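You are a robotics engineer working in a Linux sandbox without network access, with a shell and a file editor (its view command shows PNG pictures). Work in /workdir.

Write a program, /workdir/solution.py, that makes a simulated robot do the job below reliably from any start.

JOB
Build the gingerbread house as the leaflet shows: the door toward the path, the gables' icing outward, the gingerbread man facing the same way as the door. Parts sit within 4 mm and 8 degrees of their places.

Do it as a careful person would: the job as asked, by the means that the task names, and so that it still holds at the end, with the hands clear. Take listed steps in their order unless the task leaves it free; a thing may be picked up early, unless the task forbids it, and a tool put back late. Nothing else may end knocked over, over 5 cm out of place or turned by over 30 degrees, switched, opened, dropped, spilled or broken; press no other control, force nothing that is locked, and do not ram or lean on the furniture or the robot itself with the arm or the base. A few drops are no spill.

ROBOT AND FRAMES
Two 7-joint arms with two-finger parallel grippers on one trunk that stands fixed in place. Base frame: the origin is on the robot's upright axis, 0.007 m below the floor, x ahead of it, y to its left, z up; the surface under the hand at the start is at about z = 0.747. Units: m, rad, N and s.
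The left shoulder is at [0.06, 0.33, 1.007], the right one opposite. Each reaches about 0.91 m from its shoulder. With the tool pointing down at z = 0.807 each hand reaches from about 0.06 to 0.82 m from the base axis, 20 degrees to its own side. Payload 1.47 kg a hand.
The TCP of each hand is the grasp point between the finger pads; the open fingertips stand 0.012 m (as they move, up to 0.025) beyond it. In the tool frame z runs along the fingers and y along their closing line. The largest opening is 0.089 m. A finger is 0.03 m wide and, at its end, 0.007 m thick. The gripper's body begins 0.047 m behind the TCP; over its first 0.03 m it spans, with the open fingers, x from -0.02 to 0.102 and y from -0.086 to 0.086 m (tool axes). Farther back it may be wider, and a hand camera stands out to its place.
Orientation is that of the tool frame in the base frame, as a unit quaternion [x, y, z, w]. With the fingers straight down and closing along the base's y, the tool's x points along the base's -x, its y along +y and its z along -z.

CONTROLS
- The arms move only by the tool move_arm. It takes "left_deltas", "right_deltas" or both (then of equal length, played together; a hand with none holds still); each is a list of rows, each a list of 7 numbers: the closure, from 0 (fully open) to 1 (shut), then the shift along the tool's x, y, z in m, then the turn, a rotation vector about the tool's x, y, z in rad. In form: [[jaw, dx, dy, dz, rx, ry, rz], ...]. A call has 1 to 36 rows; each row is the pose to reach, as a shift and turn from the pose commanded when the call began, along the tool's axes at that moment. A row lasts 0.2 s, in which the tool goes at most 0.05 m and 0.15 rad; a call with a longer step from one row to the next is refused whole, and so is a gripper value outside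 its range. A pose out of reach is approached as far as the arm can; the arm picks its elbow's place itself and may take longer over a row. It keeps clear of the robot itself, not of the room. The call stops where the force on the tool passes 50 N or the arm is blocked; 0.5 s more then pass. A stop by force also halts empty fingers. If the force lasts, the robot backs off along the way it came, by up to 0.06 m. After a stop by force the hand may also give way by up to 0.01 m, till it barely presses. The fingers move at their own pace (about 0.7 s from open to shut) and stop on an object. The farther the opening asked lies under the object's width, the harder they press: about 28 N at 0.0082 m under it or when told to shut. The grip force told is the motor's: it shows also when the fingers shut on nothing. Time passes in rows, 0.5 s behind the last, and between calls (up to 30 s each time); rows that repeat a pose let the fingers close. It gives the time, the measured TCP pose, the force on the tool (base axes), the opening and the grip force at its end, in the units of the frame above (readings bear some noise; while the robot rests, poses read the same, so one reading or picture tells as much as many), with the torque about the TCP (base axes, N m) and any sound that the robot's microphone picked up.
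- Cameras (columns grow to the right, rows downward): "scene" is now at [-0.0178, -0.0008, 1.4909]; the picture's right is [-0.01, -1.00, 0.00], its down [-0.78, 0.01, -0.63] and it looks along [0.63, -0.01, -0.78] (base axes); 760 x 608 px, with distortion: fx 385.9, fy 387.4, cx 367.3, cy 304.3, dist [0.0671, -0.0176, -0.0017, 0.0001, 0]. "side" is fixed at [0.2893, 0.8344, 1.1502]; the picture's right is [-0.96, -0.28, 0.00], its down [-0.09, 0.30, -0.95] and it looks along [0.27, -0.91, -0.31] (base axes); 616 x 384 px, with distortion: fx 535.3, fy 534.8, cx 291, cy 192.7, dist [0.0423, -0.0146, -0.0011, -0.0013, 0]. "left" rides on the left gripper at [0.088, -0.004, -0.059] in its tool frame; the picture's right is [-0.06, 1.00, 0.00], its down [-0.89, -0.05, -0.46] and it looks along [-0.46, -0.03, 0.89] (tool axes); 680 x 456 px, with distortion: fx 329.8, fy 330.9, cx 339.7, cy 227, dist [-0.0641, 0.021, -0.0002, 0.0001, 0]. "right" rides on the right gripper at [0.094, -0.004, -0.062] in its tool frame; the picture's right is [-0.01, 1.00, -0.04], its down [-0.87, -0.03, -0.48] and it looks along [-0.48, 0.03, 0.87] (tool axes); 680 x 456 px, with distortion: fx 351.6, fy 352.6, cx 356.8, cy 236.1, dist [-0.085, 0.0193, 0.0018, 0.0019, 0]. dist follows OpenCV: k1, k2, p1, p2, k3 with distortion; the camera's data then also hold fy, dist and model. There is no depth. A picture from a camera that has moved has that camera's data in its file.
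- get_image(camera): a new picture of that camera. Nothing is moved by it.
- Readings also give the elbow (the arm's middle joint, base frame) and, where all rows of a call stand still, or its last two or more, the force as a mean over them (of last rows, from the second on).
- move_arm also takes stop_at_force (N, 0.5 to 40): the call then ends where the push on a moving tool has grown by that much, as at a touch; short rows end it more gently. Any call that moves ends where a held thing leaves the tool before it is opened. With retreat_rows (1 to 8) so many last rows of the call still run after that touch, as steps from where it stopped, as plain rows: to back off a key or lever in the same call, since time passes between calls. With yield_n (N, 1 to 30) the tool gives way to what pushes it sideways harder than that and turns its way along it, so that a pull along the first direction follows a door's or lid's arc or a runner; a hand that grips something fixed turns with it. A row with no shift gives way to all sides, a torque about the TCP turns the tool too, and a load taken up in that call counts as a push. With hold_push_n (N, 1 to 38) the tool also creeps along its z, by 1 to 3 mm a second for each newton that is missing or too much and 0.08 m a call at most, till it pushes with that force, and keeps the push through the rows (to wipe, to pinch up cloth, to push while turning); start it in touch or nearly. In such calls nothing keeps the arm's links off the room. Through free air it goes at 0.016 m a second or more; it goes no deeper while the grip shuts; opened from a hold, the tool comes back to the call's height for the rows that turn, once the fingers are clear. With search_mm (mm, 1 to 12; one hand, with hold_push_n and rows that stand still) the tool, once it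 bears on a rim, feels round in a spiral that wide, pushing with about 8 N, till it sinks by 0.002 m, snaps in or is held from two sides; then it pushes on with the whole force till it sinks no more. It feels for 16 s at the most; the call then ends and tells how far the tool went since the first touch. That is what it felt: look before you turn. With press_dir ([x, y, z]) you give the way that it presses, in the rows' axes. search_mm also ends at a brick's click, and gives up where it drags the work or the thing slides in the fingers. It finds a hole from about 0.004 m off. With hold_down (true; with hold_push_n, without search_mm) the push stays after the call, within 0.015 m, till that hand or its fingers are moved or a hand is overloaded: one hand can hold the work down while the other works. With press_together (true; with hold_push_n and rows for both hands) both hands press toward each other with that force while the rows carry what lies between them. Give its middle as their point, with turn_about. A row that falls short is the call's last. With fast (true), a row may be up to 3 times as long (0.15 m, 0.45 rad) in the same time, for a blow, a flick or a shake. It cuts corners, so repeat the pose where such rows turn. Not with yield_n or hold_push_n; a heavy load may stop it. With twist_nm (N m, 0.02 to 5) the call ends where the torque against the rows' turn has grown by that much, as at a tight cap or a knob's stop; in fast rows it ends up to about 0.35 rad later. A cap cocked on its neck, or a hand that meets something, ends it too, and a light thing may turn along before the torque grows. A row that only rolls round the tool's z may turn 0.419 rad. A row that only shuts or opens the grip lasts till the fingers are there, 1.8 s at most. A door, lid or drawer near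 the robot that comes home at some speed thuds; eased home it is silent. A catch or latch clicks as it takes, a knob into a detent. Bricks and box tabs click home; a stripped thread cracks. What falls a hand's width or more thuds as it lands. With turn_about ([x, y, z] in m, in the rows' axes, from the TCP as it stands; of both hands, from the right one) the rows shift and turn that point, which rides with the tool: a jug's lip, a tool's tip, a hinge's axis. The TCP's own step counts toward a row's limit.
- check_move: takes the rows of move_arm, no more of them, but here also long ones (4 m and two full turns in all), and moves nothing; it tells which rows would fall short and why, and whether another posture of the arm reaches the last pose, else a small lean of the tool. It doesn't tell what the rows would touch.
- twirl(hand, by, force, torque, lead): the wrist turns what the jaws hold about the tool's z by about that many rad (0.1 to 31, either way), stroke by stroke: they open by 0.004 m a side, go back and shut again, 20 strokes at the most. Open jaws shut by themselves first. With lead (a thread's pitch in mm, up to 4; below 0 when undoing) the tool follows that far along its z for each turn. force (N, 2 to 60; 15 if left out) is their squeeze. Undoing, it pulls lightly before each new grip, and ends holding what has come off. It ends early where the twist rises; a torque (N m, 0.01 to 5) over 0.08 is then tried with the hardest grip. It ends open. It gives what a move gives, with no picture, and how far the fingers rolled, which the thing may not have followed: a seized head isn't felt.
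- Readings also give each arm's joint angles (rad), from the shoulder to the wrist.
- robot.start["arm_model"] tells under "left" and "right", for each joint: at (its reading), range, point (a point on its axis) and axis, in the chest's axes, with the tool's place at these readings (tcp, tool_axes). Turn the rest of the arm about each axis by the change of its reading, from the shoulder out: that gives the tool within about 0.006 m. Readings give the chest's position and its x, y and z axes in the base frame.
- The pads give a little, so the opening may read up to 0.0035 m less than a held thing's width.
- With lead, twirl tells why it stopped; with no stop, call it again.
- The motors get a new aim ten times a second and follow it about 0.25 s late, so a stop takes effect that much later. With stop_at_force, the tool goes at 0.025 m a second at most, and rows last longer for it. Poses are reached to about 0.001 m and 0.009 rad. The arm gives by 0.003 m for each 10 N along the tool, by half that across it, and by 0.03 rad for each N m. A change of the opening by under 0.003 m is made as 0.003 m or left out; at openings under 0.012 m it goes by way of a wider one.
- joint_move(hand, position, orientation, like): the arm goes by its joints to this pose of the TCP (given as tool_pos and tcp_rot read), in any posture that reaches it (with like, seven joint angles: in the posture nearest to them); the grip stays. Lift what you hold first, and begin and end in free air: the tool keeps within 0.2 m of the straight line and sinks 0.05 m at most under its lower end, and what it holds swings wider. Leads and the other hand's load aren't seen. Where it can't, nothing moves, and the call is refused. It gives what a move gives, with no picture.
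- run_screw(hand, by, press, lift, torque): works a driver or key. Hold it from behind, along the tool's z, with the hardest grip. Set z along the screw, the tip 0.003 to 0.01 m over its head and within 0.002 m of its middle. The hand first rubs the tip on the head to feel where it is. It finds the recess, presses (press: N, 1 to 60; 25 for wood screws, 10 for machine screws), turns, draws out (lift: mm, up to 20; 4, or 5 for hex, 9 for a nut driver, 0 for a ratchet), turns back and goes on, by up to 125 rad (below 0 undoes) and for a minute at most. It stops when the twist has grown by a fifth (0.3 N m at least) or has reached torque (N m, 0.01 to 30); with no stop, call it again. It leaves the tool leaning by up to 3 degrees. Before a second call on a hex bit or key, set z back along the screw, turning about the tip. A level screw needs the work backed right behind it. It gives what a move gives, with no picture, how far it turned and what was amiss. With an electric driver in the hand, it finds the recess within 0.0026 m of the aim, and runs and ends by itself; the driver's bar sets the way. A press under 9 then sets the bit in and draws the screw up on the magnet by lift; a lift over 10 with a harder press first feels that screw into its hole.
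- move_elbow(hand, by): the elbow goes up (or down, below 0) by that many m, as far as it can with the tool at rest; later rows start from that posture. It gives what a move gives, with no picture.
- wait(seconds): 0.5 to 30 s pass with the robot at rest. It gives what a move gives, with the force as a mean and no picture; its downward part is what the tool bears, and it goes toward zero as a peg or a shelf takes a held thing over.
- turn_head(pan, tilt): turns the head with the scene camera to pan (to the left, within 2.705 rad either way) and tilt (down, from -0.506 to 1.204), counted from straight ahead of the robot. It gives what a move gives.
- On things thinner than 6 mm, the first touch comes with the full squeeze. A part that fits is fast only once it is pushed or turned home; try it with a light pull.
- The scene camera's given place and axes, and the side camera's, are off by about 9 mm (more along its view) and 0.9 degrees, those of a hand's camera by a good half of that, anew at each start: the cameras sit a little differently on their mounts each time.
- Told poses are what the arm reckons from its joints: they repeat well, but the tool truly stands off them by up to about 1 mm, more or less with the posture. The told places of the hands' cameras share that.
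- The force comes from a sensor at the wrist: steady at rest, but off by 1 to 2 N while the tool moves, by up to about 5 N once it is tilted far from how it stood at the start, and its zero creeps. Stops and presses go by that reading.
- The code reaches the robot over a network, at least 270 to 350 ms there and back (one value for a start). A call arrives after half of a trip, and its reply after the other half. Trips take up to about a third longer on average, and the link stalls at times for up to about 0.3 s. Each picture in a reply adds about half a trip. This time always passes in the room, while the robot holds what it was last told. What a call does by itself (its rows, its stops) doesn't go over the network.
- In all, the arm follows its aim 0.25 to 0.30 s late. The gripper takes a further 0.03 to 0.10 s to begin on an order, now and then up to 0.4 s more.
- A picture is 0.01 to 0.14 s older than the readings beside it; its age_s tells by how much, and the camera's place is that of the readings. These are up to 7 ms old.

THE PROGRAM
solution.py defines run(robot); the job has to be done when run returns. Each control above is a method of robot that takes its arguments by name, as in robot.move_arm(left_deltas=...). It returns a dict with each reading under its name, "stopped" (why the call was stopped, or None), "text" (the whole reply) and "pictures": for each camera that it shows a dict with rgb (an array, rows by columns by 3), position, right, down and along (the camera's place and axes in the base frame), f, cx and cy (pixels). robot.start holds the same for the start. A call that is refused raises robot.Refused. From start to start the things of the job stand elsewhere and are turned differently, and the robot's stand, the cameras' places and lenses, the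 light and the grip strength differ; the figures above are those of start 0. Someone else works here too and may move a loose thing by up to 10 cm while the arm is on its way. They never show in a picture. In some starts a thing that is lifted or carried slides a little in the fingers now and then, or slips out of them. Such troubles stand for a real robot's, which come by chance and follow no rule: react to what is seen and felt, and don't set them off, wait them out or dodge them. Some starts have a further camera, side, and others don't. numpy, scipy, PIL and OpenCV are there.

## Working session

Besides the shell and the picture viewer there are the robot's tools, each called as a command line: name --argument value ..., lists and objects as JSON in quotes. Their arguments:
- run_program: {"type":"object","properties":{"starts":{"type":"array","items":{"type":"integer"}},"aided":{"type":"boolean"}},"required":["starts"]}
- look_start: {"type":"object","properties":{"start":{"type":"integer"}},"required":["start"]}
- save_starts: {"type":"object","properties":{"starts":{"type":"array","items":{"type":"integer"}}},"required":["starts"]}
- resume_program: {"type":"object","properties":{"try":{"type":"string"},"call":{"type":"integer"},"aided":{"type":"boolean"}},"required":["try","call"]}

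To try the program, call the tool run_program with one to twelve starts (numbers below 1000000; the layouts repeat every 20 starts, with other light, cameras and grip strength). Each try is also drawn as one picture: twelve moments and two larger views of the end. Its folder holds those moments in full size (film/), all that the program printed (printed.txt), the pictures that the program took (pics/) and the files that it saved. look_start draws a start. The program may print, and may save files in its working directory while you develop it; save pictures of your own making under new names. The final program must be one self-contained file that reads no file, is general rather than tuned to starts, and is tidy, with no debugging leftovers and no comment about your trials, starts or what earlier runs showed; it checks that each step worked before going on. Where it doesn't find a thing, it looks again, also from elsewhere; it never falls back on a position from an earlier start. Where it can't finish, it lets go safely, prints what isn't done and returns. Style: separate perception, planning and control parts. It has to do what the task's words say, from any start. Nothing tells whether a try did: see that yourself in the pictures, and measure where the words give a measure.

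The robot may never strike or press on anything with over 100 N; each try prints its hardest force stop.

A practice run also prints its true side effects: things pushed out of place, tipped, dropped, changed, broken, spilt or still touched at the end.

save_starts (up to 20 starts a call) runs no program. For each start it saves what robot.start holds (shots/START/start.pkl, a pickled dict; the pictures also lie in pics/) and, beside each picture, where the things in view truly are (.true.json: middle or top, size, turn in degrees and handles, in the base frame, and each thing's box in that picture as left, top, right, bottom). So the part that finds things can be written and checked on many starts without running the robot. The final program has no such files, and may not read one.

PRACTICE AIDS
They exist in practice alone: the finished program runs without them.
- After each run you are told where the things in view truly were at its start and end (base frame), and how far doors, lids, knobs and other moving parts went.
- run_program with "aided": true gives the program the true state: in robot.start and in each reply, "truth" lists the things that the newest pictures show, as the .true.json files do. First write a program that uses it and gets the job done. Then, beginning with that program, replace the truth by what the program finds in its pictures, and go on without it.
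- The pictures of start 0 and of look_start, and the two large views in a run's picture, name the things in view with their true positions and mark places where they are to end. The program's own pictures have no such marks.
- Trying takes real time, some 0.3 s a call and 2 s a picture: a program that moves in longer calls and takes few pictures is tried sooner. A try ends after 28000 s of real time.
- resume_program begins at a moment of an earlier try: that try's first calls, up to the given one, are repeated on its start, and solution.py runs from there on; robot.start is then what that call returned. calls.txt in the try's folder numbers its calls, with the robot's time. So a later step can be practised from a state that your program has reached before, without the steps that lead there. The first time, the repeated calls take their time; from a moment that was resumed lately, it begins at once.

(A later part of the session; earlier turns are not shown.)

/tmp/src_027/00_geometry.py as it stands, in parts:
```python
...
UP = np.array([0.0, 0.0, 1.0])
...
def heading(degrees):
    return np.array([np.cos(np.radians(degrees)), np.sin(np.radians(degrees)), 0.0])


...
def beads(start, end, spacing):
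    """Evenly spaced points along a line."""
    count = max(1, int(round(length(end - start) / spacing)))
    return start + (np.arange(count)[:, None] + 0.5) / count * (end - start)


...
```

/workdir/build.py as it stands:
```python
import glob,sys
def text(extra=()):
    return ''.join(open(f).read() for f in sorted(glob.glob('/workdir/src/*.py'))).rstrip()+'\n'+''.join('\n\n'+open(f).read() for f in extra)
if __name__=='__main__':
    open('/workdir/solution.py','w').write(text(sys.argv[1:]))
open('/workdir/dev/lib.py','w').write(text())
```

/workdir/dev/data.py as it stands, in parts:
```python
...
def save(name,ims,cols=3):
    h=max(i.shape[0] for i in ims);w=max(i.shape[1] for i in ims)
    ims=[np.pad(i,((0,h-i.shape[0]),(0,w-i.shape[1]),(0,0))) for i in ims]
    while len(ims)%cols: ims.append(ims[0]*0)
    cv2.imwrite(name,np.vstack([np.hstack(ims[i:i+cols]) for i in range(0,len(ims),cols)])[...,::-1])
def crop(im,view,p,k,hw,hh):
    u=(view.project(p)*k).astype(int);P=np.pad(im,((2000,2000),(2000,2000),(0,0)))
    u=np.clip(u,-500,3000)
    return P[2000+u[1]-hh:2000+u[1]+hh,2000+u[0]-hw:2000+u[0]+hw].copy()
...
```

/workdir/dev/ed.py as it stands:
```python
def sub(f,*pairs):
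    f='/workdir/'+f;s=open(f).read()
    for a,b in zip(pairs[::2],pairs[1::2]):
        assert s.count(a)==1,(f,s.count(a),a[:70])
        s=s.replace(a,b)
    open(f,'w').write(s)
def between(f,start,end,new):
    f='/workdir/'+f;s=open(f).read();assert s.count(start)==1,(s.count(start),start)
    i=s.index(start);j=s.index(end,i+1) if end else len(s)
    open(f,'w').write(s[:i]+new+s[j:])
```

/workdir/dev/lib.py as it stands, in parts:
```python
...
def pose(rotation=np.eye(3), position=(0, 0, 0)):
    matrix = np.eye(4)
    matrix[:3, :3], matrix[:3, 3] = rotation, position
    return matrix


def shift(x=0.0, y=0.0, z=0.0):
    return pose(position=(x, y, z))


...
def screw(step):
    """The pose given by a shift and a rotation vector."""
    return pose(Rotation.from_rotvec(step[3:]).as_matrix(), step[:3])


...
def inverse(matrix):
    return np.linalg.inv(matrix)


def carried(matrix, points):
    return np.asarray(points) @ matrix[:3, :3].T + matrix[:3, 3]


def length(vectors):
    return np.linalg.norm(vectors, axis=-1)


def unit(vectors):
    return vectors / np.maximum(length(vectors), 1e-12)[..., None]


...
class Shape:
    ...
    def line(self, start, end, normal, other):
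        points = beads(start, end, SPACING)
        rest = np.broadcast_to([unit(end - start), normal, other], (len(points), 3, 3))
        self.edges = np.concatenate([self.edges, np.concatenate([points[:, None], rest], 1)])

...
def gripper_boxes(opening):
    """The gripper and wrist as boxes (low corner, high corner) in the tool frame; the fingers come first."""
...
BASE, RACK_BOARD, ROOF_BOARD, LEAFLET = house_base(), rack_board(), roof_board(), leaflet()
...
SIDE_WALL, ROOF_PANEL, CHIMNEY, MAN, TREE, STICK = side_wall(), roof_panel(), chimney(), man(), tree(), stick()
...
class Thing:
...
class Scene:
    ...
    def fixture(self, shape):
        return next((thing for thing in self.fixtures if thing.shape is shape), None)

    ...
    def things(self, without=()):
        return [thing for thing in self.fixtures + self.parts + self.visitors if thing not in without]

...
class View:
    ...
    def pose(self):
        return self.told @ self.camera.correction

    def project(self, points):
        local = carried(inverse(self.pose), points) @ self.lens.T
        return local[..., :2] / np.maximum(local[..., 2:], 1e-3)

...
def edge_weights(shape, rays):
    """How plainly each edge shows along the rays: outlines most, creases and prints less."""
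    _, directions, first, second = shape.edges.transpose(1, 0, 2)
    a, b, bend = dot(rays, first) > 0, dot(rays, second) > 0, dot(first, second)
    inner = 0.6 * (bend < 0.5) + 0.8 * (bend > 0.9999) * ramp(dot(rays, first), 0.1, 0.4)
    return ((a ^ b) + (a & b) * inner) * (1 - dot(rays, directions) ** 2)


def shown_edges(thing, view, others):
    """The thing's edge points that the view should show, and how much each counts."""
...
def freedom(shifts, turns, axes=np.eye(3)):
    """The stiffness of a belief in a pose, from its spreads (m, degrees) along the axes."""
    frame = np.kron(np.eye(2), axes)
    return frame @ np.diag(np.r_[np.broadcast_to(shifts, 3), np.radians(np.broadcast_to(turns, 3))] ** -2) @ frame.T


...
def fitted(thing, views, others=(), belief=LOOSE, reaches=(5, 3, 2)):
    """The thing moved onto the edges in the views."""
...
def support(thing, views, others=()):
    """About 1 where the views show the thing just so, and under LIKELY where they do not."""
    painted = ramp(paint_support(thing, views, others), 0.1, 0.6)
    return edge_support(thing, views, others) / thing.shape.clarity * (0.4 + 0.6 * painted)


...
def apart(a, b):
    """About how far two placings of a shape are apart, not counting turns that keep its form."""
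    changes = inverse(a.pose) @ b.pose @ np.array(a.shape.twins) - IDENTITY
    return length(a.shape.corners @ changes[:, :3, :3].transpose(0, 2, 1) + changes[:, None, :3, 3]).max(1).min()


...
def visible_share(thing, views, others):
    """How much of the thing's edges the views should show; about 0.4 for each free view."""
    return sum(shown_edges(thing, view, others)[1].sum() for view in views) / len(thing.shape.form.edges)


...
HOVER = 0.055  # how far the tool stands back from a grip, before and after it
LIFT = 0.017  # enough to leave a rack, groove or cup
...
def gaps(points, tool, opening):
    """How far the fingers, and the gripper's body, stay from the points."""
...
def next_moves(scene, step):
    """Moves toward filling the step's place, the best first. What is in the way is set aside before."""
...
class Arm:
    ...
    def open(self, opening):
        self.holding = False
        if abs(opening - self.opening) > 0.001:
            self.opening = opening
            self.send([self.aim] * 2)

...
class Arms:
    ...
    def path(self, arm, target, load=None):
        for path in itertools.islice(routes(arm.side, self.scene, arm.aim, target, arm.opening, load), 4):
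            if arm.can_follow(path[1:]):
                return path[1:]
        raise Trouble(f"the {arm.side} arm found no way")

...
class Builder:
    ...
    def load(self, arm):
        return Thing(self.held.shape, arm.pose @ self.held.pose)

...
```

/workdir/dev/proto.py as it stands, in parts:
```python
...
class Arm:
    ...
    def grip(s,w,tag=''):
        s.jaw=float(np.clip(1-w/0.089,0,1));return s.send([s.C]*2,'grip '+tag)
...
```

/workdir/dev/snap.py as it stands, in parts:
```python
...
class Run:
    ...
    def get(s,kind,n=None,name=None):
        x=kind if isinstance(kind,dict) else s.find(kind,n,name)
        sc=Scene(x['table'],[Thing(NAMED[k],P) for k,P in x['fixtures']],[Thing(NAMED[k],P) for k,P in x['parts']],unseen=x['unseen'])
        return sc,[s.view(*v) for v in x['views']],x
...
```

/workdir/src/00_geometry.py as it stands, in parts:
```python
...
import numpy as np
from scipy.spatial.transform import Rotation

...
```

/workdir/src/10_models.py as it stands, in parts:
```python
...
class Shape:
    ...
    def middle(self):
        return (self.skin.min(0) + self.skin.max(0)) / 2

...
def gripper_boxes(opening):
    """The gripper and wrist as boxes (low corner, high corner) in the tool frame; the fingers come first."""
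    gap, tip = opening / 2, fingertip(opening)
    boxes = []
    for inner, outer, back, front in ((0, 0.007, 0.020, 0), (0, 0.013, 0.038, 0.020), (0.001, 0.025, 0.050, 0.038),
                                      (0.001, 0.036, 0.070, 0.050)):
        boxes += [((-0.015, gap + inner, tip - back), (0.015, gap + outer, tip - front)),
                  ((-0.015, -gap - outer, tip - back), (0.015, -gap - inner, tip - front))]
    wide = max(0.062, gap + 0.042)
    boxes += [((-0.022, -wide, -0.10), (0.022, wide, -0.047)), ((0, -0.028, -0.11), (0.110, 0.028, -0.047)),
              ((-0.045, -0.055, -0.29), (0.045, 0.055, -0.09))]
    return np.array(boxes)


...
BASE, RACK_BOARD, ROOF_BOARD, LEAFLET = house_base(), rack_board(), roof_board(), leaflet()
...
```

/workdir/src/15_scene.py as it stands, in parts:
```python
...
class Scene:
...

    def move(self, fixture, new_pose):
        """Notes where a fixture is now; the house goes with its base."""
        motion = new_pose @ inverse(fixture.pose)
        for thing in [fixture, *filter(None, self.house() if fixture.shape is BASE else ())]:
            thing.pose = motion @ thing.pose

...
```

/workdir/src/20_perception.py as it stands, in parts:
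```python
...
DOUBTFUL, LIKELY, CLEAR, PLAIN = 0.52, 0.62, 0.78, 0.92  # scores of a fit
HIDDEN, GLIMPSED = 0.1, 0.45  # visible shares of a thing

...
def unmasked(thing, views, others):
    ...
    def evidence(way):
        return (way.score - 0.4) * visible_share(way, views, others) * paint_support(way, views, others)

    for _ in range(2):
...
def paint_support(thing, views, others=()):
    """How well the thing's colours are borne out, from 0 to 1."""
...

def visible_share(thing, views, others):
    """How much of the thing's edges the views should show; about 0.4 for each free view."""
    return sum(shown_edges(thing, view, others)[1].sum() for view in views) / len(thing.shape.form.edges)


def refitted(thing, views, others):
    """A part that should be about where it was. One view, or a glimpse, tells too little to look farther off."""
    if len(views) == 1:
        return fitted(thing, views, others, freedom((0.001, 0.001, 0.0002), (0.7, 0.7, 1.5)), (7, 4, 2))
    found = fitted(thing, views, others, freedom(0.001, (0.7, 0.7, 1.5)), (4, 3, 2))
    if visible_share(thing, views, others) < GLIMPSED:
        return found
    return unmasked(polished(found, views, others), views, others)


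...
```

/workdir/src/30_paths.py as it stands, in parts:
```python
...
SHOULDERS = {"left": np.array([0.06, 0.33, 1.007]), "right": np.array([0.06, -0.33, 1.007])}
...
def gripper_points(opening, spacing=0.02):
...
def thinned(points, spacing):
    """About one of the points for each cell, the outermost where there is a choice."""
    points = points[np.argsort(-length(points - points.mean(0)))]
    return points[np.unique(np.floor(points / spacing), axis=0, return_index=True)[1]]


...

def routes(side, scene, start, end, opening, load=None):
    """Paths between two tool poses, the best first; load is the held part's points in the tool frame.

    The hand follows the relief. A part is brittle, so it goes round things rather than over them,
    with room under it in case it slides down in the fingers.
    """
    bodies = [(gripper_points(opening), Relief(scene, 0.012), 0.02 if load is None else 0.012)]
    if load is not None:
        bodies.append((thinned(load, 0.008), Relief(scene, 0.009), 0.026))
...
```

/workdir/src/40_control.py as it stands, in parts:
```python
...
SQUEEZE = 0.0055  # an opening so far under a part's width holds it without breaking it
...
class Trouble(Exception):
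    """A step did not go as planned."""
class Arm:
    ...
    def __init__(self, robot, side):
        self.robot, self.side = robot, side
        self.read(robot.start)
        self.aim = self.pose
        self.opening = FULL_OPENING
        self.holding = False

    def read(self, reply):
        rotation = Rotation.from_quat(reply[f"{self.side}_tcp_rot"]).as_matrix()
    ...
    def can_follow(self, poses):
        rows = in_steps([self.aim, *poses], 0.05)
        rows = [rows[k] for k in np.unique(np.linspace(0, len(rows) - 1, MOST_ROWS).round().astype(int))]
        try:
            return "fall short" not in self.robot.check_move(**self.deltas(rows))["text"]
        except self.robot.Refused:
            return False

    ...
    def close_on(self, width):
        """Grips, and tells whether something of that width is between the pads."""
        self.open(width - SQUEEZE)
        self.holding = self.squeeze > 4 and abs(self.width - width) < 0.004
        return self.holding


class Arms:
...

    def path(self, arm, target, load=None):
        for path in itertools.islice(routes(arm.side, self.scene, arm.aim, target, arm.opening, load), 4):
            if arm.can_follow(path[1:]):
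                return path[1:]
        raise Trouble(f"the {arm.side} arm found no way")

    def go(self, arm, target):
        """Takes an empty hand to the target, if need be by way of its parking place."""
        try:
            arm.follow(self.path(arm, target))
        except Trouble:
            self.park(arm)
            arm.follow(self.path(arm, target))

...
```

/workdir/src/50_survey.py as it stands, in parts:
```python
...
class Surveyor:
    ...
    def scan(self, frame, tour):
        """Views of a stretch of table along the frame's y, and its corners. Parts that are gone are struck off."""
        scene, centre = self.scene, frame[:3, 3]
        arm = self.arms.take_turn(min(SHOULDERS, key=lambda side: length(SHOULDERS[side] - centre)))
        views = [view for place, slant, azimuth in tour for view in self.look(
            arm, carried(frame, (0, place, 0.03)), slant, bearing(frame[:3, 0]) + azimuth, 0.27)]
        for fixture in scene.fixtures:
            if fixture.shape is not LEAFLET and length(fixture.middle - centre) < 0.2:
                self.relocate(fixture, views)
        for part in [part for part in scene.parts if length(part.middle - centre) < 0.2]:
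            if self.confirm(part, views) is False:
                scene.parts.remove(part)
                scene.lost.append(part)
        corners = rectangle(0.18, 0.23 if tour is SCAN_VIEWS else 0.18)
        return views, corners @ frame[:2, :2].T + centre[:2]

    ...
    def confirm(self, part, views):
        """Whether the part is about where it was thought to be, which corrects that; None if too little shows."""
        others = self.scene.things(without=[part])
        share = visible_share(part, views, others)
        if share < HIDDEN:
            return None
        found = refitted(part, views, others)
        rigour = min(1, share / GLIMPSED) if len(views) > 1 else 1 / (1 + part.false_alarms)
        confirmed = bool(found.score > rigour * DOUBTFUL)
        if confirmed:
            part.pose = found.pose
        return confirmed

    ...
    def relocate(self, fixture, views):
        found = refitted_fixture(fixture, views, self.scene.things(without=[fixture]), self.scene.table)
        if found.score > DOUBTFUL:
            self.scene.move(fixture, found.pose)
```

```bash
cd /workdir/dev && cat > /tmp/t1.py <<'E'
import sys;sys.path.insert(0,'/workdir/dev')
from snap import *
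r=Run('033_start63')
sc,_,x=r.get('plan',611)
tree=[p for p in sc.parts if p.shape is TREE][0]
prev=None
for n,name,kw,rep in r.rec:
    if 'left_tool_pos' in rep and name!='check_move':
        P=pose(Rotation.from_quat(rep['left_tcp_rot']).as_matrix(),rep['left_tool_pos'])
        if 612<=n<=640 and name=='move_arm' and 'left_deltas' in kw:
            print(n,name,{k:v for k,v in kw.items() if 'deltas' not in k},len(kw['left_deltas']),rep['left_wrist_force'],rep['left_width'],rep['stopped'])
            rows=kw['left_deltas']
            for i,row in enumerate(rows):
                T=prev@screw(np.array(row[1:]));op=round(rep['left_width'],3)
                out=[]
                for th in sc.parts:
                    if th is tree: continue
                    g=gaps(th.points,T,op)
                    if min(g)<.02:
                        boxes=gripper_boxes(op);local=carried(inverse(T),th.points)
                        o=np.maximum(np.maximum(boxes[:,:1]-local,local-boxes[:,1:]),0);d=length(o);b,k=np.unravel_index(d.argmin(),d.shape)
                        out.append((th.shape.name,np.round(np.array(g)*1e3,1).tolist(),int(b),(local[k]*1e3).round().tolist()))
                if out and i%2==0: print('    ',i,out)
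        prev=P
E
python3 /tmp/t1.py
```

```text
613 move_arm {} 2 [1.2, 0.0, 0.5] 0.0515 None
615 move_arm {} 27 [1.3, -0.6, 0.3] 0.0515 None
617 move_arm {'stop_at_force': 4} 6 [0.9, -0.1, 0.4] 0.0515 None
     2 [('roof panel', [16.5, 53.1], 1, [-29.0, -27.0, 32.0])]
     4 [('roof panel', [14.0, 48.7], 1, [-29.0, -27.0, 26.0])]
619 move_arm {'stop_at_force': 4} 8 [0.7, 0.0, 0.5] 0.0515 None
     0 [('roof panel', [13.6, 47.9], 1, [-28.0, -26.0, 25.0])]
     2 [('door gable', [14.3, 47.2], 1, [-29.0, -26.0, 26.0]), ('roof panel', [13.2, 37.6], 1, [-28.0, -26.0, 10.0])]
     4 [('door gable', [7.3, 37.5], 1, [-21.0, -35.0, 25.0]), ('side wall', [15.6, 53.3], 1, [-28.0, -33.0, 31.0]), ('roof panel', [13.2, 28.6], 3, [-28.0, -26.0, -5.0])]
     6 [('door gable', [4.2, 33.2], 1, [-17.0, -35.0, 25.0]), ('side wall', [12.0, 46.6], 1, [-26.0, -33.0, 26.0]), ('roof panel', [13.2, 24.2], 3, [-28.0, -26.0, -13.0])]
620 move_arm {} 2 [0.7, -0.1, 0.6] 0.0413 None
     0 [('door gable', [8.2, 33.5], 1, [-18.0, -35.0, 25.0]), ('side wall', [12.9, 46.7], 1, [-25.0, -34.0, 30.0]), ('roof panel', [13.6, 24.5], 3, [-29.0, -27.0, -13.0])]
621 move_arm {} 6 [1.3, -0.5, 0.2] 0.0413 None
     0 [('door gable', [8.2, 33.8], 1, [-17.0, -35.0, 25.0]), ('side wall', [12.9, 49.0], 1, [-24.0, -34.0, 30.0]), ('roof panel', [11.4, 24.9], 3, [-26.0, -27.0, -9.0])]
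     2 [('door gable', [7.6, 35.6], 1, [-23.0, -26.0, 15.0]), ('side wall', [13.0, 54.3], 1, [-24.0, -34.0, 31.0]), ('roof panel', [7.2, 25.8], 3, [-22.0, -27.0, -1.0])]
     4 [('door gable', [5.5, 36.8], 1, [-20.0, -26.0, 19.0]), ('side wall', [13.1, 57.2], 1, [-24.0, -34.0, 31.0]), ('roof panel', [5.1, 26.6], 3, [-20.0, -27.0, 2.0])]
623 move_arm {'stop_at_force': 3.5} 33 [1.2, -0.3, 0.1] 0.0413 None
     0 [('door gable', [2.2, 42.0], 1, [-17.0, -23.0, 25.0]), ('side wall', [13.3, 66.0], 1, [-24.0, -34.0, 30.0]), ('roof panel', [0.0, 30.8], 1, [-14.0, -27.0, 12.0])]
     2 [('door gable', [8.2, 56.8], 1, [-13.0, -22.0, 32.0]), ('roof panel', [0.2, 45.1], 1, [-8.0, -28.0, 23.0])]
     4 [('roof panel', [17.3, 63.9], 1, [0.0, -34.0, 39.0])]
     16 [('roof panel', [18.8, 67.7], 1, [26.0, -18.0, 37.0])]
     20 [('roof panel', [18.7, 50.7], 1, [33.0, -18.0, 28.0])]
624 move_arm {'stop_at_force': 3.5} 5 [1.2, -0.1, -0.1] 0.0413 None
630 move_arm {'stop_at_force': 4} 6 [0.8, -0.5, -0.1] 0.0413 None
633 move_arm {'stop_at_force': 4} 7 [1.2, -0.5, -0.1] 0.0413 None
     2 [('door gable', [13.8, 73.0], 0, [23.0, 30.0, 34.0]), ('roof panel', [12.8, 63.5], 0, [25.0, 35.0, 23.0])]
     4 [('door gable', [4.7, 63.6], 0, [18.0, 25.0, 27.0]), ('side wall', [19.7, 79.2], 0, [21.0, 42.0, 35.0]), ('roof panel', [6.2, 54.2], 0, [18.0, 33.0, 20.0])]
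     6 [('door gable', [4.7, 63.6], 0, [18.0, 25.0, 27.0]), ('side wall', [19.7, 79.2], 0, [21.0, 42.0, 35.0]), ('roof panel', [6.2, 54.2], 0, [18.0, 33.0, 20.0])]
636 move_arm {} 3 [1.0, -0.7, -0.2] 0.0413 None
     0 [('door gable', [5.0, 63.9], 0, [17.0, 27.0, 28.0]), ('side wall', [20.0, 79.3], 0, [22.0, 42.0, 35.0]), ('roof panel', [6.5, 54.5], 0, [18.0, 33.0, 20.0])]
     2 [('door gable', [5.0, 63.9], 0, [17.0, 27.0, 28.0]), ('side wall', [20.0, 79.3], 0, [22.0, 42.0, 35.0]), ('roof panel', [6.5, 54.5], 0, [18.0, 33.0, 20.0])]
637 move_arm {'stop_at_force': 4} 22 [1.0, -0.5, 1.3] 0.0413 stopped in row 17 (left hand): the force on the tool changed by as much as was asked; the commanded pose now lies on the row's line, as far along as the tool got
     0 [('door gable', [5.0, 63.8], 0, [18.0, 27.0, 28.0]), ('roof panel', [7.2, 54.5], 0, [19.0, 33.0, 19.0])]
     2 [('door gable', [5.2, 63.4], 0, [17.0, 29.0, 28.0]), ('roof panel', [8.0, 54.4], 0, [19.0, 35.0, 17.0])]
     4 [('door gable', [5.6, 63.0], 0, [19.0, 29.0, 27.0]), ('roof panel', [9.2, 54.2], 0, [21.0, 35.0, 16.0])]
     6 [('door gable', [6.4, 62.7], 0, [19.0, 31.0, 27.0]), ('roof panel', [10.6, 54.1], 0, [23.0, 35.0, 15.0])]
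     8 [('door gable', [7.3, 62.5], 0, [21.0, 31.0, 26.0]), ('roof panel', [12.2, 54.1], 0, [25.0, 35.0, 14.0])]
     10 [('door gable', [8.4, 62.3], 0, [21.0, 33.0, 26.0]), ('roof panel', [14.0, 53.7], 0, [27.0, 34.0, 12.0])]
     12 [('door gable', [9.5, 62.2], 0, [21.0, 34.0, 26.0]), ('roof panel', [15.8, 52.5], 0, [29.0, 34.0, 11.0])]
     14 [('door gable', [10.8, 62.1], 0, [23.0, 34.0, 24.0]), ('roof panel', [17.5, 51.4], 2, [31.0, 34.0, 10.0])]
     16 [('door gable', [12.5, 61.0], 0, [25.0, 34.0, 23.0]), ('side wall', [20.0, 70.6], 0, [22.0, 42.0, 35.0]), ('roof panel', [19.1, 50.2], 2, [33.0, 34.0, 9.0])]
     18 [('door gable', [14.3, 59.8], 0, [28.0, 34.0, 22.0])]
     20 [('door gable', [15.2, 59.1], 0, [29.0, 34.0, 21.0]), ('side wall', [19.9, 68.8], 0, [22.0, 42.0, 35.0])]
638 move_arm {} 2 [1.2, -0.3, 0.6] 0.052 None
     0 [('door gable', [8.1, 61.3], 0, [23.0, 34.0, 24.0]), ('side wall', [16.7, 71.3], 0, [23.0, 42.0, 34.0]), ('roof panel', [15.5, 50.8], 0, [30.0, 34.0, 10.0])]
639 move_arm {} 7 [1.1, -0.3, 0.4] 0.052 None
     0 [('door gable', [15.8, 70.8], 0, [23.0, 34.0, 35.0]), ('roof panel', [15.5, 61.2], 0, [30.0, 34.0, 21.0])]
```

```bash
cd /workdir/dev && cat > /tmp/t2.py <<'E'
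import sys;sys.path.insert(0,'/workdir/dev')
from snap import *
import collections
def frac(th,v,others):
    w=edge_weights(th.shape,unit(carried(inverse(th.pose),v.pose[:3,3])-th.shape.edges[:,0]))
    return shown_edges(th,v,others)[1].sum()/w[w>.1].sum()
rows=[]
for s in sys.argv[2:]:
    r=Run(s);cache={}
    ov=r.view
    def view(n,told=None,vis=None):
        if n not in cache:
            if len(cache)>12: cache.pop(next(iter(cache)))
            cache[n]=ov(n,told,vis)
        cache[n].told=told;return cache[n]
    r.view=view
    for x in r.snaps:
        if x['kind']=='refit':
            sc,views,_=r.get(x)
            th=min((p for p in sc.parts if p.shape.name==x['name']),key=lambda p:np.abs(p.pose-x['pose']).sum());o=sc.things(without=[th])
            f=[frac(th,v,o) for v in views]
            g=fitted(th,views,o,freedom(0.001,(0.7,0.7,1.5)),(4,3,2))
            rows.append((s,x['n'],x['name'],len(views),visible_share(th,views,o),max(f),sum(f),g.score,apart(g,th)))
        if x['kind']=='base':
            sc,views,_=r.get(x);b=sc.fixture(BASE);o=sc.things(without=[b]);f=[frac(b,v,o) for v in views]
            rows.append((s,x['n'],'base',len(views),visible_share(b,views,o),max(f),sum(f),support(b,views,o),0))
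pickle.dump(rows,open(sys.argv[1],'wb'))
E
(python3 /tmp/t2.py /tmp/sh0.pkl 033_start6{0,1,2,3} & python3 /tmp/t2.py /tmp/sh1.pkl 033_start6{4,5,6,7}; wait)
cat > /tmp/t3.py <<'E'
import pickle,numpy as np,collections
np.set_printoptions(precision=2,suppress=True,linewidth=200)
R=pickle.load(open('/tmp/sh0.pkl','rb'))+pickle.load(open('/tmp/sh1.pkl','rb'))
G=collections.defaultdict(list)
for r in R: G[r[2],min(r[3],3)].append(r[4:])
for k in sorted(G):
    a=np.array(G[k]);print(k,len(a),'old/sum %.2f'%np.median(a[:,0]/a[:,2]),'max',np.percentile(a[:,1],[0,10,50,100]),'score',np.percentile(a[:,3],[0,5,50]))
a=np.array([r[3:] for r in R if r[2]!='base' and r[0]!='033_start64'])
for n in (1,2,3):
  for lo,hi in ((0,.15),(.15,.25),(.25,.35),(.35,.5),(.5,.7),(.7,1.1)):
    b=a[(np.minimum(a[:,0],3)==n)&(a[:,2]>=lo)&(a[:,2]<hi)]
    if len(b): print(n,lo,hi,len(b),np.percentile(b[:,4],[0,5,25,50]),np.percentile(b[:,5]*1e3,[50,90,100]))
E
python3 /tmp/t3.py
```

```text
('base', 1) 252 old/sum 0.50 max [0.16 0.33 0.45 0.88] score [0.1  0.39 0.77]
('base', 2) 93 old/sum 0.51 max [0.3  0.43 0.61 0.84] score [0.46 0.62 0.98]
('chimney', 1) 24 old/sum 0.28 max [0.62 0.77 1.   1.  ] score [0.77 0.85 1.09]
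('chimney', 2) 12 old/sum 0.32 max [1. 1. 1. 1.] score [0.82 0.89 1.12]
('chimney', 3) 18 old/sum 0.38 max [1. 1. 1. 1.] score [0.28 0.65 0.9 ]
('door gable', 1) 16 old/sum 0.23 max [0.69 0.69 0.93 0.95] score [0.83 0.84 1.14]
('door gable', 2) 76 old/sum 0.40 max [0.15 0.21 0.4  0.93] score [0.5  0.67 0.98]
('door gable', 3) 20 old/sum 0.44 max [0.28 0.3  0.47 0.75] score [0.82 0.85 0.96]
('gingerbread man', 1) 16 old/sum 0.25 max [0.56 0.59 0.63 0.75] score [0.88 0.88 0.99]
('gingerbread man', 2) 15 old/sum 0.29 max [0.51 0.58 0.67 0.79] score [0.73 0.77 0.97]
('gingerbread man', 3) 20 old/sum 0.30 max [0.62 0.67 0.74 0.77] score [0.82 0.82 0.93]
('peppermint stick', 1) 24 old/sum 0.14 max [0.8  0.89 1.   1.  ] score [1.02 1.03 1.16]
('peppermint stick', 2) 19 old/sum 0.14 max [0.71 0.73 0.73 0.74] score [0.68 0.9  1.26]
('peppermint stick', 3) 24 old/sum 0.12 max [0.73 0.74 0.75 1.  ] score [0.86 0.92 1.1 ]
('roof panel', 1) 34 old/sum 0.43 max [0.85 0.89 0.93 0.98] score [0.83 1.01 1.2 ]
('roof panel', 2) 60 old/sum 0.41 max [0.53 0.72 0.92 1.  ] score [0.39 0.57 0.93]
('roof panel', 3) 35 old/sum 0.38 max [0.72 0.82 0.92 1.  ] score [0.56 0.79 0.94]
('side wall', 1) 34 old/sum 0.24 max [0.62 0.62 0.94 1.  ] score [0.77 0.77 0.92]
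('side wall', 2) 65 old/sum 0.61 max [0.21 0.28 0.42 0.95] score [0.49 0.82 1.01]
('side wall', 3) 33 old/sum 0.66 max [0.16 0.4  0.44 1.  ] score [0.62 0.73 0.95]
('tree', 1) 22 old/sum 0.34 max [0.59 0.69 0.76 1.  ] score [1.05 1.08 1.19]
('tree', 2) 16 old/sum 0.40 max [0.66 0.69 0.75 0.95] score [0.07 0.67 1.11]
('tree', 3) 14 old/sum 0.40 max [0.69 0.7  0.71 0.78] score [0.17 0.69 1.04]
('window gable', 1) 22 old/sum 0.23 max [0.67 0.69 0.88 1.  ] score [0.73 0.81 1.13]
('window gable', 2) 48 old/sum 0.38 max [0.16 0.22 0.61 1.  ] score [0.19 0.62 1.  ]
('window gable', 3) 16 old/sum 0.41 max [0.21 0.24 0.31 1.  ] score [0.09 0.25 0.81]
1 0.5 0.7 26 [0.77 0.89 0.95 1.01] [0.38 0.7  0.9 ]
1 0.7 1.1 142 [0.73 0.83 1.02 1.12] [0.38 0.76 2.19]
2 0.15 0.25 18 [0.5  0.52 0.65 0.72] [0.41 0.89 0.92]
2 0.25 0.35 41 [0.49 0.63 0.83 0.89] [0.7  1.04 1.34]
2 0.35 0.5 41 [0.73 0.75 0.89 0.99] [0.81 1.08 1.56]
2 0.5 0.7 35 [0.73 0.81 0.92 0.97] [0.81 1.47 1.75]
2 0.7 1.1 147 [0.07 0.59 0.93 1.07] [0.96 1.81 2.74]
3 0.15 0.25 6 [0.56 0.57 0.63 0.65] [0.66 0.95 0.95]
3 0.25 0.35 7 [0.73 0.74 0.8  0.82] [0.82 1.79 2.05]
3 0.35 0.5 34 [0.74 0.81 0.9  0.98] [0.59 1.07 2.62]
3 0.5 0.7 4 [0.95 0.95 0.97 0.98] [0.61 0.76 0.81]
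3 0.7 1.1 78 [0.17 0.77 0.88 0.94] [0.62 1.24 1.89]
```

```bash
cd /workdir/dev && cat > /tmp/t4.py <<'E'
import sys;sys.path.insert(0,'/workdir/dev')
from snap import *
ims=[]
for name in ('033_start63','033_start66'):
    r=Run(name);c=[]
    for x in r.snaps:
        if x['kind']=='hand' and len(x['views'])==2:
            w=r.pics[x['views'][0][0]]['width'];T=x['tool'];cam=x['views'][1][1]
            d=unit(cam[:3,3]-carried(T,(0,0,-.04)))
            c.append((abs(d@T[:3,0]),round(w,3),x))
    seen=set()
    for s,w,x in sorted(c,key=lambda a:-a[0]):
        if round(w*100) in seen or len(seen)>=3: continue
        seen.add(round(w*100));v=r.view(x['views'][1][0],x['views'][1][1]);T=x['tool'];print(name,x['n'],w,s)
        im=cv2.resize(v.rgb,None,fx=2,fy=2,interpolation=cv2.INTER_CUBIC)
        for lo,hi in gripper_boxes(w)[:-2]:
            C=np.array(list(itertools.product(*zip(lo,hi))));U=(v.project(carried(T,C))*2+.5).round().astype(int)
            for i in range(8):
                for b in (1,2,4):
                    if i&b: cv2.line(im,tuple(U[i]),tuple(U[i^b]),(0,255,0),1,cv2.LINE_AA)
        ims.append(crop(im,v,carried(T,(0,0,-.035)),2,300,230))
save('/tmp/a.png',ims,3)
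E
python3 /tmp/t4.py
```

```text
033_start63 186 0.008 0.9058323450002875
033_start63 286 0.019 0.8118694104485495
033_start63 686 0.026 0.6722924767681617
033_start66 184 0.008 0.7904564328625583
033_start66 291 0.018 0.7050900089184862
033_start66 319 0.026 0.5983229350190064
```

View /tmp/a.png

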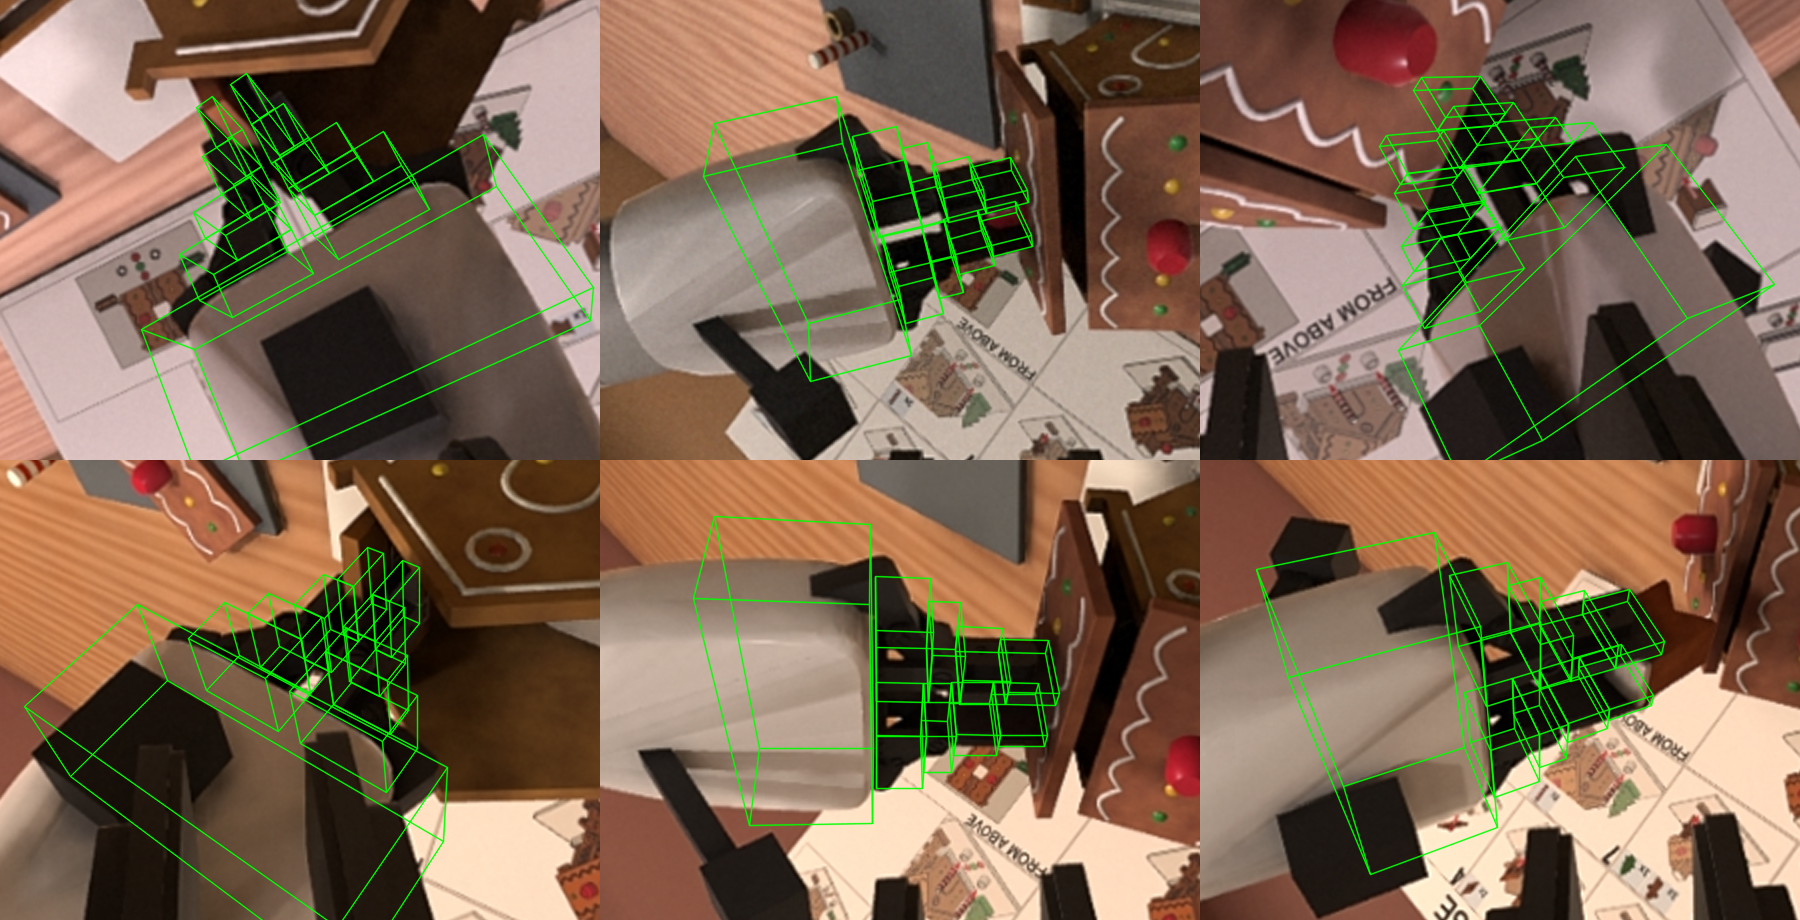

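```bash
cd /workdir/dev && cat > /tmp/e.py <<'E'
import sys;sys.path.insert(0,'/workdir/dev')
from ed import *
sub('src/00_geometry.py','from scipy.spatial.transform','from scipy.spatial import KDTree\nfrom scipy.spatial.transform')
sub('src/10_models.py','(0.001, 0.036, 0.070, 0.050)','(0.001, 0.041, 0.070, 0.050)')
sub('src/15_scene.py','''    def move(self, fixture, new_pose):''','''    def enclosed(self):
        """The gables and walls while the whole roof is on them, which hides them and keeps them in."""
        house = self.house()
        return house[:4] if all(house[:6]) else []

    def move(self, fixture, new_pose):''')
sub('src/20_perception.py','HIDDEN, GLIMPSED = 0.1, 0.45','HIDDEN, GLIMPSED = 0.22, 0.42',
'''        return (way.score - 0.4) * visible_share(way, views, others) * paint_support(way, views, others)
''','''        shown = sum(shown_edges(way, view, others)[1].sum() for view in views)
        return (way.score - 0.4) * shown * paint_support(way, views, others)
''')
between('src/20_perception.py','def visible_share(','def refitted(','''def visible_share(thing, views, others):
    """The share of the thing's edges that is free to be seen, in the best of the views."""
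    def share(view):
        rays = unit(carried(inverse(thing.pose), view.pose[:3, 3]) - thing.shape.edges[:, 0])
        return shown_edges(thing, view, others)[1].sum() / edge_weights(thing.shape, rays).sum()

    return max(map(share, views), default=0.0)


''')
sub('src/30_paths.py','def routes(side,','''def way_out(scene, tool, opening, load=None):
    """The nearest tool pose at this height from which the hand and its load can rise without meeting an overhang."""
    def room(aside):
        way = np.r_[beads(0 * UP, aside, 0.005), beads(aside, aside + 0.1 * UP, 0.005)]
        return things.query(points + way[:, None], distance_upper_bound=0.005)[0].min(initial=0.005)

    points = gripper_points(opening, 0.005)
    points = carried(tool, points if load is None else np.r_[points, thinned(load, 0.005)])
    points, things = points[points[:, 2] < scene.table + 0.16], KDTree(scene.points())
    least = things.query(points)[0].min(initial=0.005) - 0.001
    asides = (distance * heading(angle) for distance in (0.008, 0.016, 0.03, 0.05) for angle in range(0, 360, 20))
    return pose(position=next((aside for aside in (0 * UP, *asides) if room(aside) > least), 0 * UP)) @ tool


def routes(side,''')
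between('src/40_control.py','    def path(self, arm, target, load=None):','    def go(self','''    def path(self, arm, target, load=None):
        ends = [way_out(self.scene, tool, arm.opening, load) for tool in (arm.aim, target)]
        for route in itertools.islice(routes(arm.side, self.scene, *ends, arm.opening, load), 4):
            if arm.can_follow([*route, target]):
                return [*route, target]
        raise Trouble(f"the {arm.side} arm found no way")

''')
sub('src/40_control.py','''        self.holding = False

    def read(''','''        self.holding = 0.0  # the width of what it holds

    def read(''',
'''            self.holding = False
            raise Trouble("the part slipped out of the fingers")
''','''            self.holding = 0.0
            raise Trouble("the part slipped out of the fingers")
        if self.holding and abs(self.width - self.holding) > 0.003:
            self.holding = self.width
            raise Trouble("the part turned in the fingers")
''','''        self.holding = False
        if abs(opening''','''        self.holding = 0.0
        if abs(opening''','''        self.holding = self.squeeze > 4 and abs(self.width - width) < 0.004
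        return self.holding
''','''        if self.squeeze > 4 and abs(self.width - width) < 0.004:
            self.holding = self.width
        return bool(self.holding)
''')
sub('src/50_survey.py','''        for fixture in scene.fixtures:
            if fixture.shape is not LEAFLET and length(fixture.middle - centre) < 0.2:
                self.relocate(fixture, views)
        for part in [part for part in scene.parts if length(part.middle - centre) < 0.2]:
            if self.confirm(part, views) is False:
''','''        shown = [thing for thing in scene.things() if length(thing.middle - centre) < 0.2]
        if scene.fixture(BASE) not in shown:  # the house is only measured together with its base
            shown = set(shown) - set(scene.house())
        for fixture in scene.fixtures:
            if fixture in shown and fixture.shape is not LEAFLET:
                self.relocate(fixture, views)
        for part in sorted(scene.parts, key=lambda part: -part.middle[2]):
            if part in shown and self.confirm(part, views) is False:
''','        if share < HIDDEN:\n','        if share < HIDDEN or part in self.scene.enclosed():\n')
E
python3 /tmp/e.py && cd .. && python3 build.py dev/trace.py && cat > /tmp/t5.py <<'E'
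import sys,time;sys.path.insert(0,'/workdir/dev')
from snap import *
# width changes while holding, in all recorded runs
for d in sorted(glob.glob('/workdir/runs/03[0-3]_*')):
    try: rec=pickle.load(open(d+'/rec.pkl','rb'))['rec']
    except Exception: continue
    for side in SHOULDERS:
        w0=None;out=[]
        for n,name,kw,rep in rec:
            if name=='move_arm' and side+'_deltas' in kw:
                j=kw[side+'_deltas'][-1][0];w=rep[side+'_width'];f=rep[side+'_gripper_force']
                if w0 and (j!=w0[1] or f<2.5):
                    if m>.0012: out.append((w0[2],w0[0],round(m*1e3,1)))
                    w0=None
                if w0 is None and f>4 and w>.004: w0=(w,j,n);m=0
                if w0: m=max(m,abs(w-w0[0]))
        if out: print(d[-12:],side,out)
E
python3 /tmp/t5.py
```

```text
/033_start63 right [(493, 0.0413, 4.8)]
```

```bash
cd /workdir && sed -i 's/abs(self.width - self.holding) > 0.003/abs(self.width - self.holding) > 0.002/' src/40_control.py && python3 build.py dev/trace.py && cat > /tmp/t6.py <<'E'
import sys,time;sys.path.insert(0,'/workdir/dev')
from snap import *
for name in sys.argv[1:]:
  r=Run(name)
  for x in r.snaps:
    if x['kind']!='plan': continue
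    sc,_,_=r.get(x);m=next(next_moves(sc,x['step']),None)
    if m is None or not m.grip.width: print(name,x['n'],'none');continue
    a,b=m.tools;out=[];t=time.time()
    def wo(T,op,load=None): out.append(round(length((way_out(sc,T,op,load)-T)[:3,3])*1e3))
    wo(a@shift(z=-HOVER),m.grip.opening);sc.parts.remove(m.part);load=carried(inverse(m.grip.tool),m.part.shape.skin)
    wo(shift(z=LIFT)@a,m.grip.width-SQUEEZE,load);wo(shift(z=.02)@m.entry[0]@m.grip.tool,m.grip.width-SQUEEZE,load)
    sc.parts.append(Thing(m.part.shape,m.entry[-1]));wo(b@shift(z=-HOVER),m.grip.opening)
    print(name,x['n'],m.part.shape.name,m.final,'%.1f'%m.cost,out,'%.1fs'%(time.time()-t),flush=True)
E
(python3 /tmp/t6.py 033_start63 033_start62 > /tmp/o0 & python3 /tmp/t6.py 032_start20 032_start26 > /tmp/o1; wait); cat /tmp/o0 /tmp/o1
```

```text
033_start63 91 door gable True 0.0 [0, 0, 0, 0] 0.1s
033_start63 124 window gable True 0.0 [0, 0, 0, 0] 0.1s
033_start63 160 side wall True 0.4 [0, 0, 0, 0] 0.1s
033_start63 196 side wall True 0.3 [0, 0, 0, 0] 0.1s
033_start63 233 roof panel True 0.9 [0, 0, 0, 0] 0.3s
033_start63 266 roof panel True 0.4 [0, 0, 0, 0] 0.3s
033_start63 296 chimney True 0.0 [0, 0, 0, 0] 0.1s
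033_start63 330 gingerbread man True 0.8 [0, 0, 0, 0] 0.2s
033_start63 364 tree True 0.3 [0, 0, 0, 0] 0.2s
033_start63 406 tree False 15.8 [0, 0, 0, 0] 0.4s
033_start63 441 tree True 6.8 [0, 0, 0, 0] 0.5s
033_start63 482 tree True 5.7 [0, 0, 0, 0] 0.3s
033_start63 552 chimney False 0.5 [0, 0, 0, 0] 0.1s
033_start63 582 chimney True 0.0 [0, 0, 0, 0] 0.1s
033_start63 611 tree True 5.7 [0, 16, 0, 0] 0.9s
033_start63 670 chimney False 0.5 [0, 0, 0, 0] 0.1s
033_start63 700 roof panel True 0.6 [0, 0, 0, 0] 0.1s
033_start63 730 chimney True 0.0 [0, 0, 0, 0] 0.1s
033_start63 760 peppermint stick True 0.0 [0, 0, 0, 0] 0.2s
033_start63 793 peppermint stick True 0.3 [0, 0, 0, 0] 0.3s
033_start62 93 door gable True 0.0 [0, 0, 0, 0] 0.1s
033_start62 125 window gable True 3.0 [0, 0, 0, 0] 0.2s
033_start62 154 side wall True 0.8 [0, 0, 0, 0] 0.2s
033_start62 190 side wall True 0.4 [0, 0, 0, 0] 0.2s
033_start62 225 roof panel True 0.9 [0, 0, 0, 0] 0.2s
033_start62 257 roof panel True 0.4 [0, 0, 0, 0] 0.3s
033_start62 296 chimney True 0.6 [0, 0, 0, 0] 0.3s
033_start62 327 gingerbread man True 0.0 [0, 0, 0, 0] 0.2s
033_start62 374 tree True 0.0 [0, 0, 0, 0] 0.2s
033_start62 407 peppermint stick True 0.4 [0, 0, 0, 0] 0.3s
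033_start62 441 peppermint stick True 0.1 [0, 0, 0, 0] 0.2s
032_start20 92 door gable True 0.0 [0, 0, 0, 0] 0.2s
032_start20 132 door gable True 0.1 [0, 0, 0, 0] 0.1s
032_start20 162 window gable True 0.0 [0, 0, 0, 0] 0.1s
032_start20 200 window gable True 0.0 [0, 0, 0, 0] 0.1s
032_start20 229 side wall True 0.0 [0, 0, 0, 0] 0.1s
032_start20 260 side wall True 0.0 [0, 0, 0, 0] 0.1s
032_start20 295 side wall True 0.6 [0, 0, 0, 0] 0.2s
032_start20 333 side wall True 0.6 [0, 0, 0, 0] 0.2s
032_start20 400 roof panel True 0.4 [0, 0, 0, 0] 0.3s
032_start20 439 roof panel True 0.4 [0, 0, 0, 0] 0.4s
032_start20 469 roof panel True 0.8 [0, 0, 0, 0] 0.2s
032_start20 503 chimney True 0.1 [0, 0, 0, 0] 0.1s
032_start20 537 gingerbread man True 0.0 [0, 0, 0, 0] 0.2s
032_start20 574 tree True 1.2 [0, 0, 0, 0] 0.2s
032_start20 616 tree False 8.7 [0, 0, 0, 0] 0.7s
032_start20 648 tree True 0.7 [0, 0, 0, 0] 0.2s
032_start20 681 peppermint stick True 1.2 [0, 0, 0, 0] 0.2s
032_start20 714 peppermint stick True 1.4 [0, 0, 0, 0] 0.2s
032_start20 752 peppermint stick True 0.7 [0, 0, 0, 0] 0.2s
032_start20 787 peppermint stick True 0.7 [0, 0, 0, 0] 0.2s
032_start20 828 none
032_start20 861 peppermint stick False 17.4 [0, 0, 0, 0] 0.6s
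032_start20 892 peppermint stick True 3.1 [0, 0, 0, 0] 0.5s
032_start20 924 peppermint stick True 2.8 [0, 0, 0, 0] 0.5s
032_start26 97 door gable True 0.2 [0, 0, 0, 0] 0.2s
032_start26 128 window gable True 0.2 [0, 0, 0, 0] 0.1s
032_start26 164 side wall True 0.4 [0, 0, 0, 0] 0.1s
032_start26 204 side wall True 0.0 [0, 0, 0, 0] 0.2s
032_start26 246 side wall False 14.3 [0, 0, 0, 0] 0.6s
032_start26 278 side wall True 2.9 [0, 0, 0, 0] 0.2s
032_start26 317 side wall True 0.0 [0, 0, 0, 0] 0.1s
032_start26 358 roof panel True 0.7 [0, 0, 0, 0] 0.2s
032_start26 392 roof panel True 0.4 [0, 0, 0, 0] 0.3s
032_start26 430 roof panel True 0.4 [0, 0, 0, 0] 0.3s
032_start26 460 chimney True 0.2 [0, 0, 0, 0] 0.1s
032_start26 498 chimney True 1.5 [0, 0, 0, 0] 0.3s
032_start26 528 chimney True 1.5 [0, 0, 0, 0] 0.3s
032_start26 559 gingerbread man True 0.6 [0, 0, 0, 0] 0.2s
032_start26 594 tree True 0.0 [0, 0, 0, 0] 0.2s
032_start26 636 tree True 0.0 [0, 0, 0, 0] 0.2s
032_start26 681 peppermint stick True 0.0 [0, 0, 0, 0] 0.2s
032_start26 722 peppermint stick True 0.0 [0, 0, 0, 0] 0.2s
032_start26 755 peppermint stick True 0.3 [0, 0, 0, 0] 0.3s
```

```bash
cd /workdir && df -h . | tail -1 && du -sh runs && python3 build.py dev/trace.py
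```

```text
/dev/vda        252G   13G   69G  16% /
7.7G	runs
```

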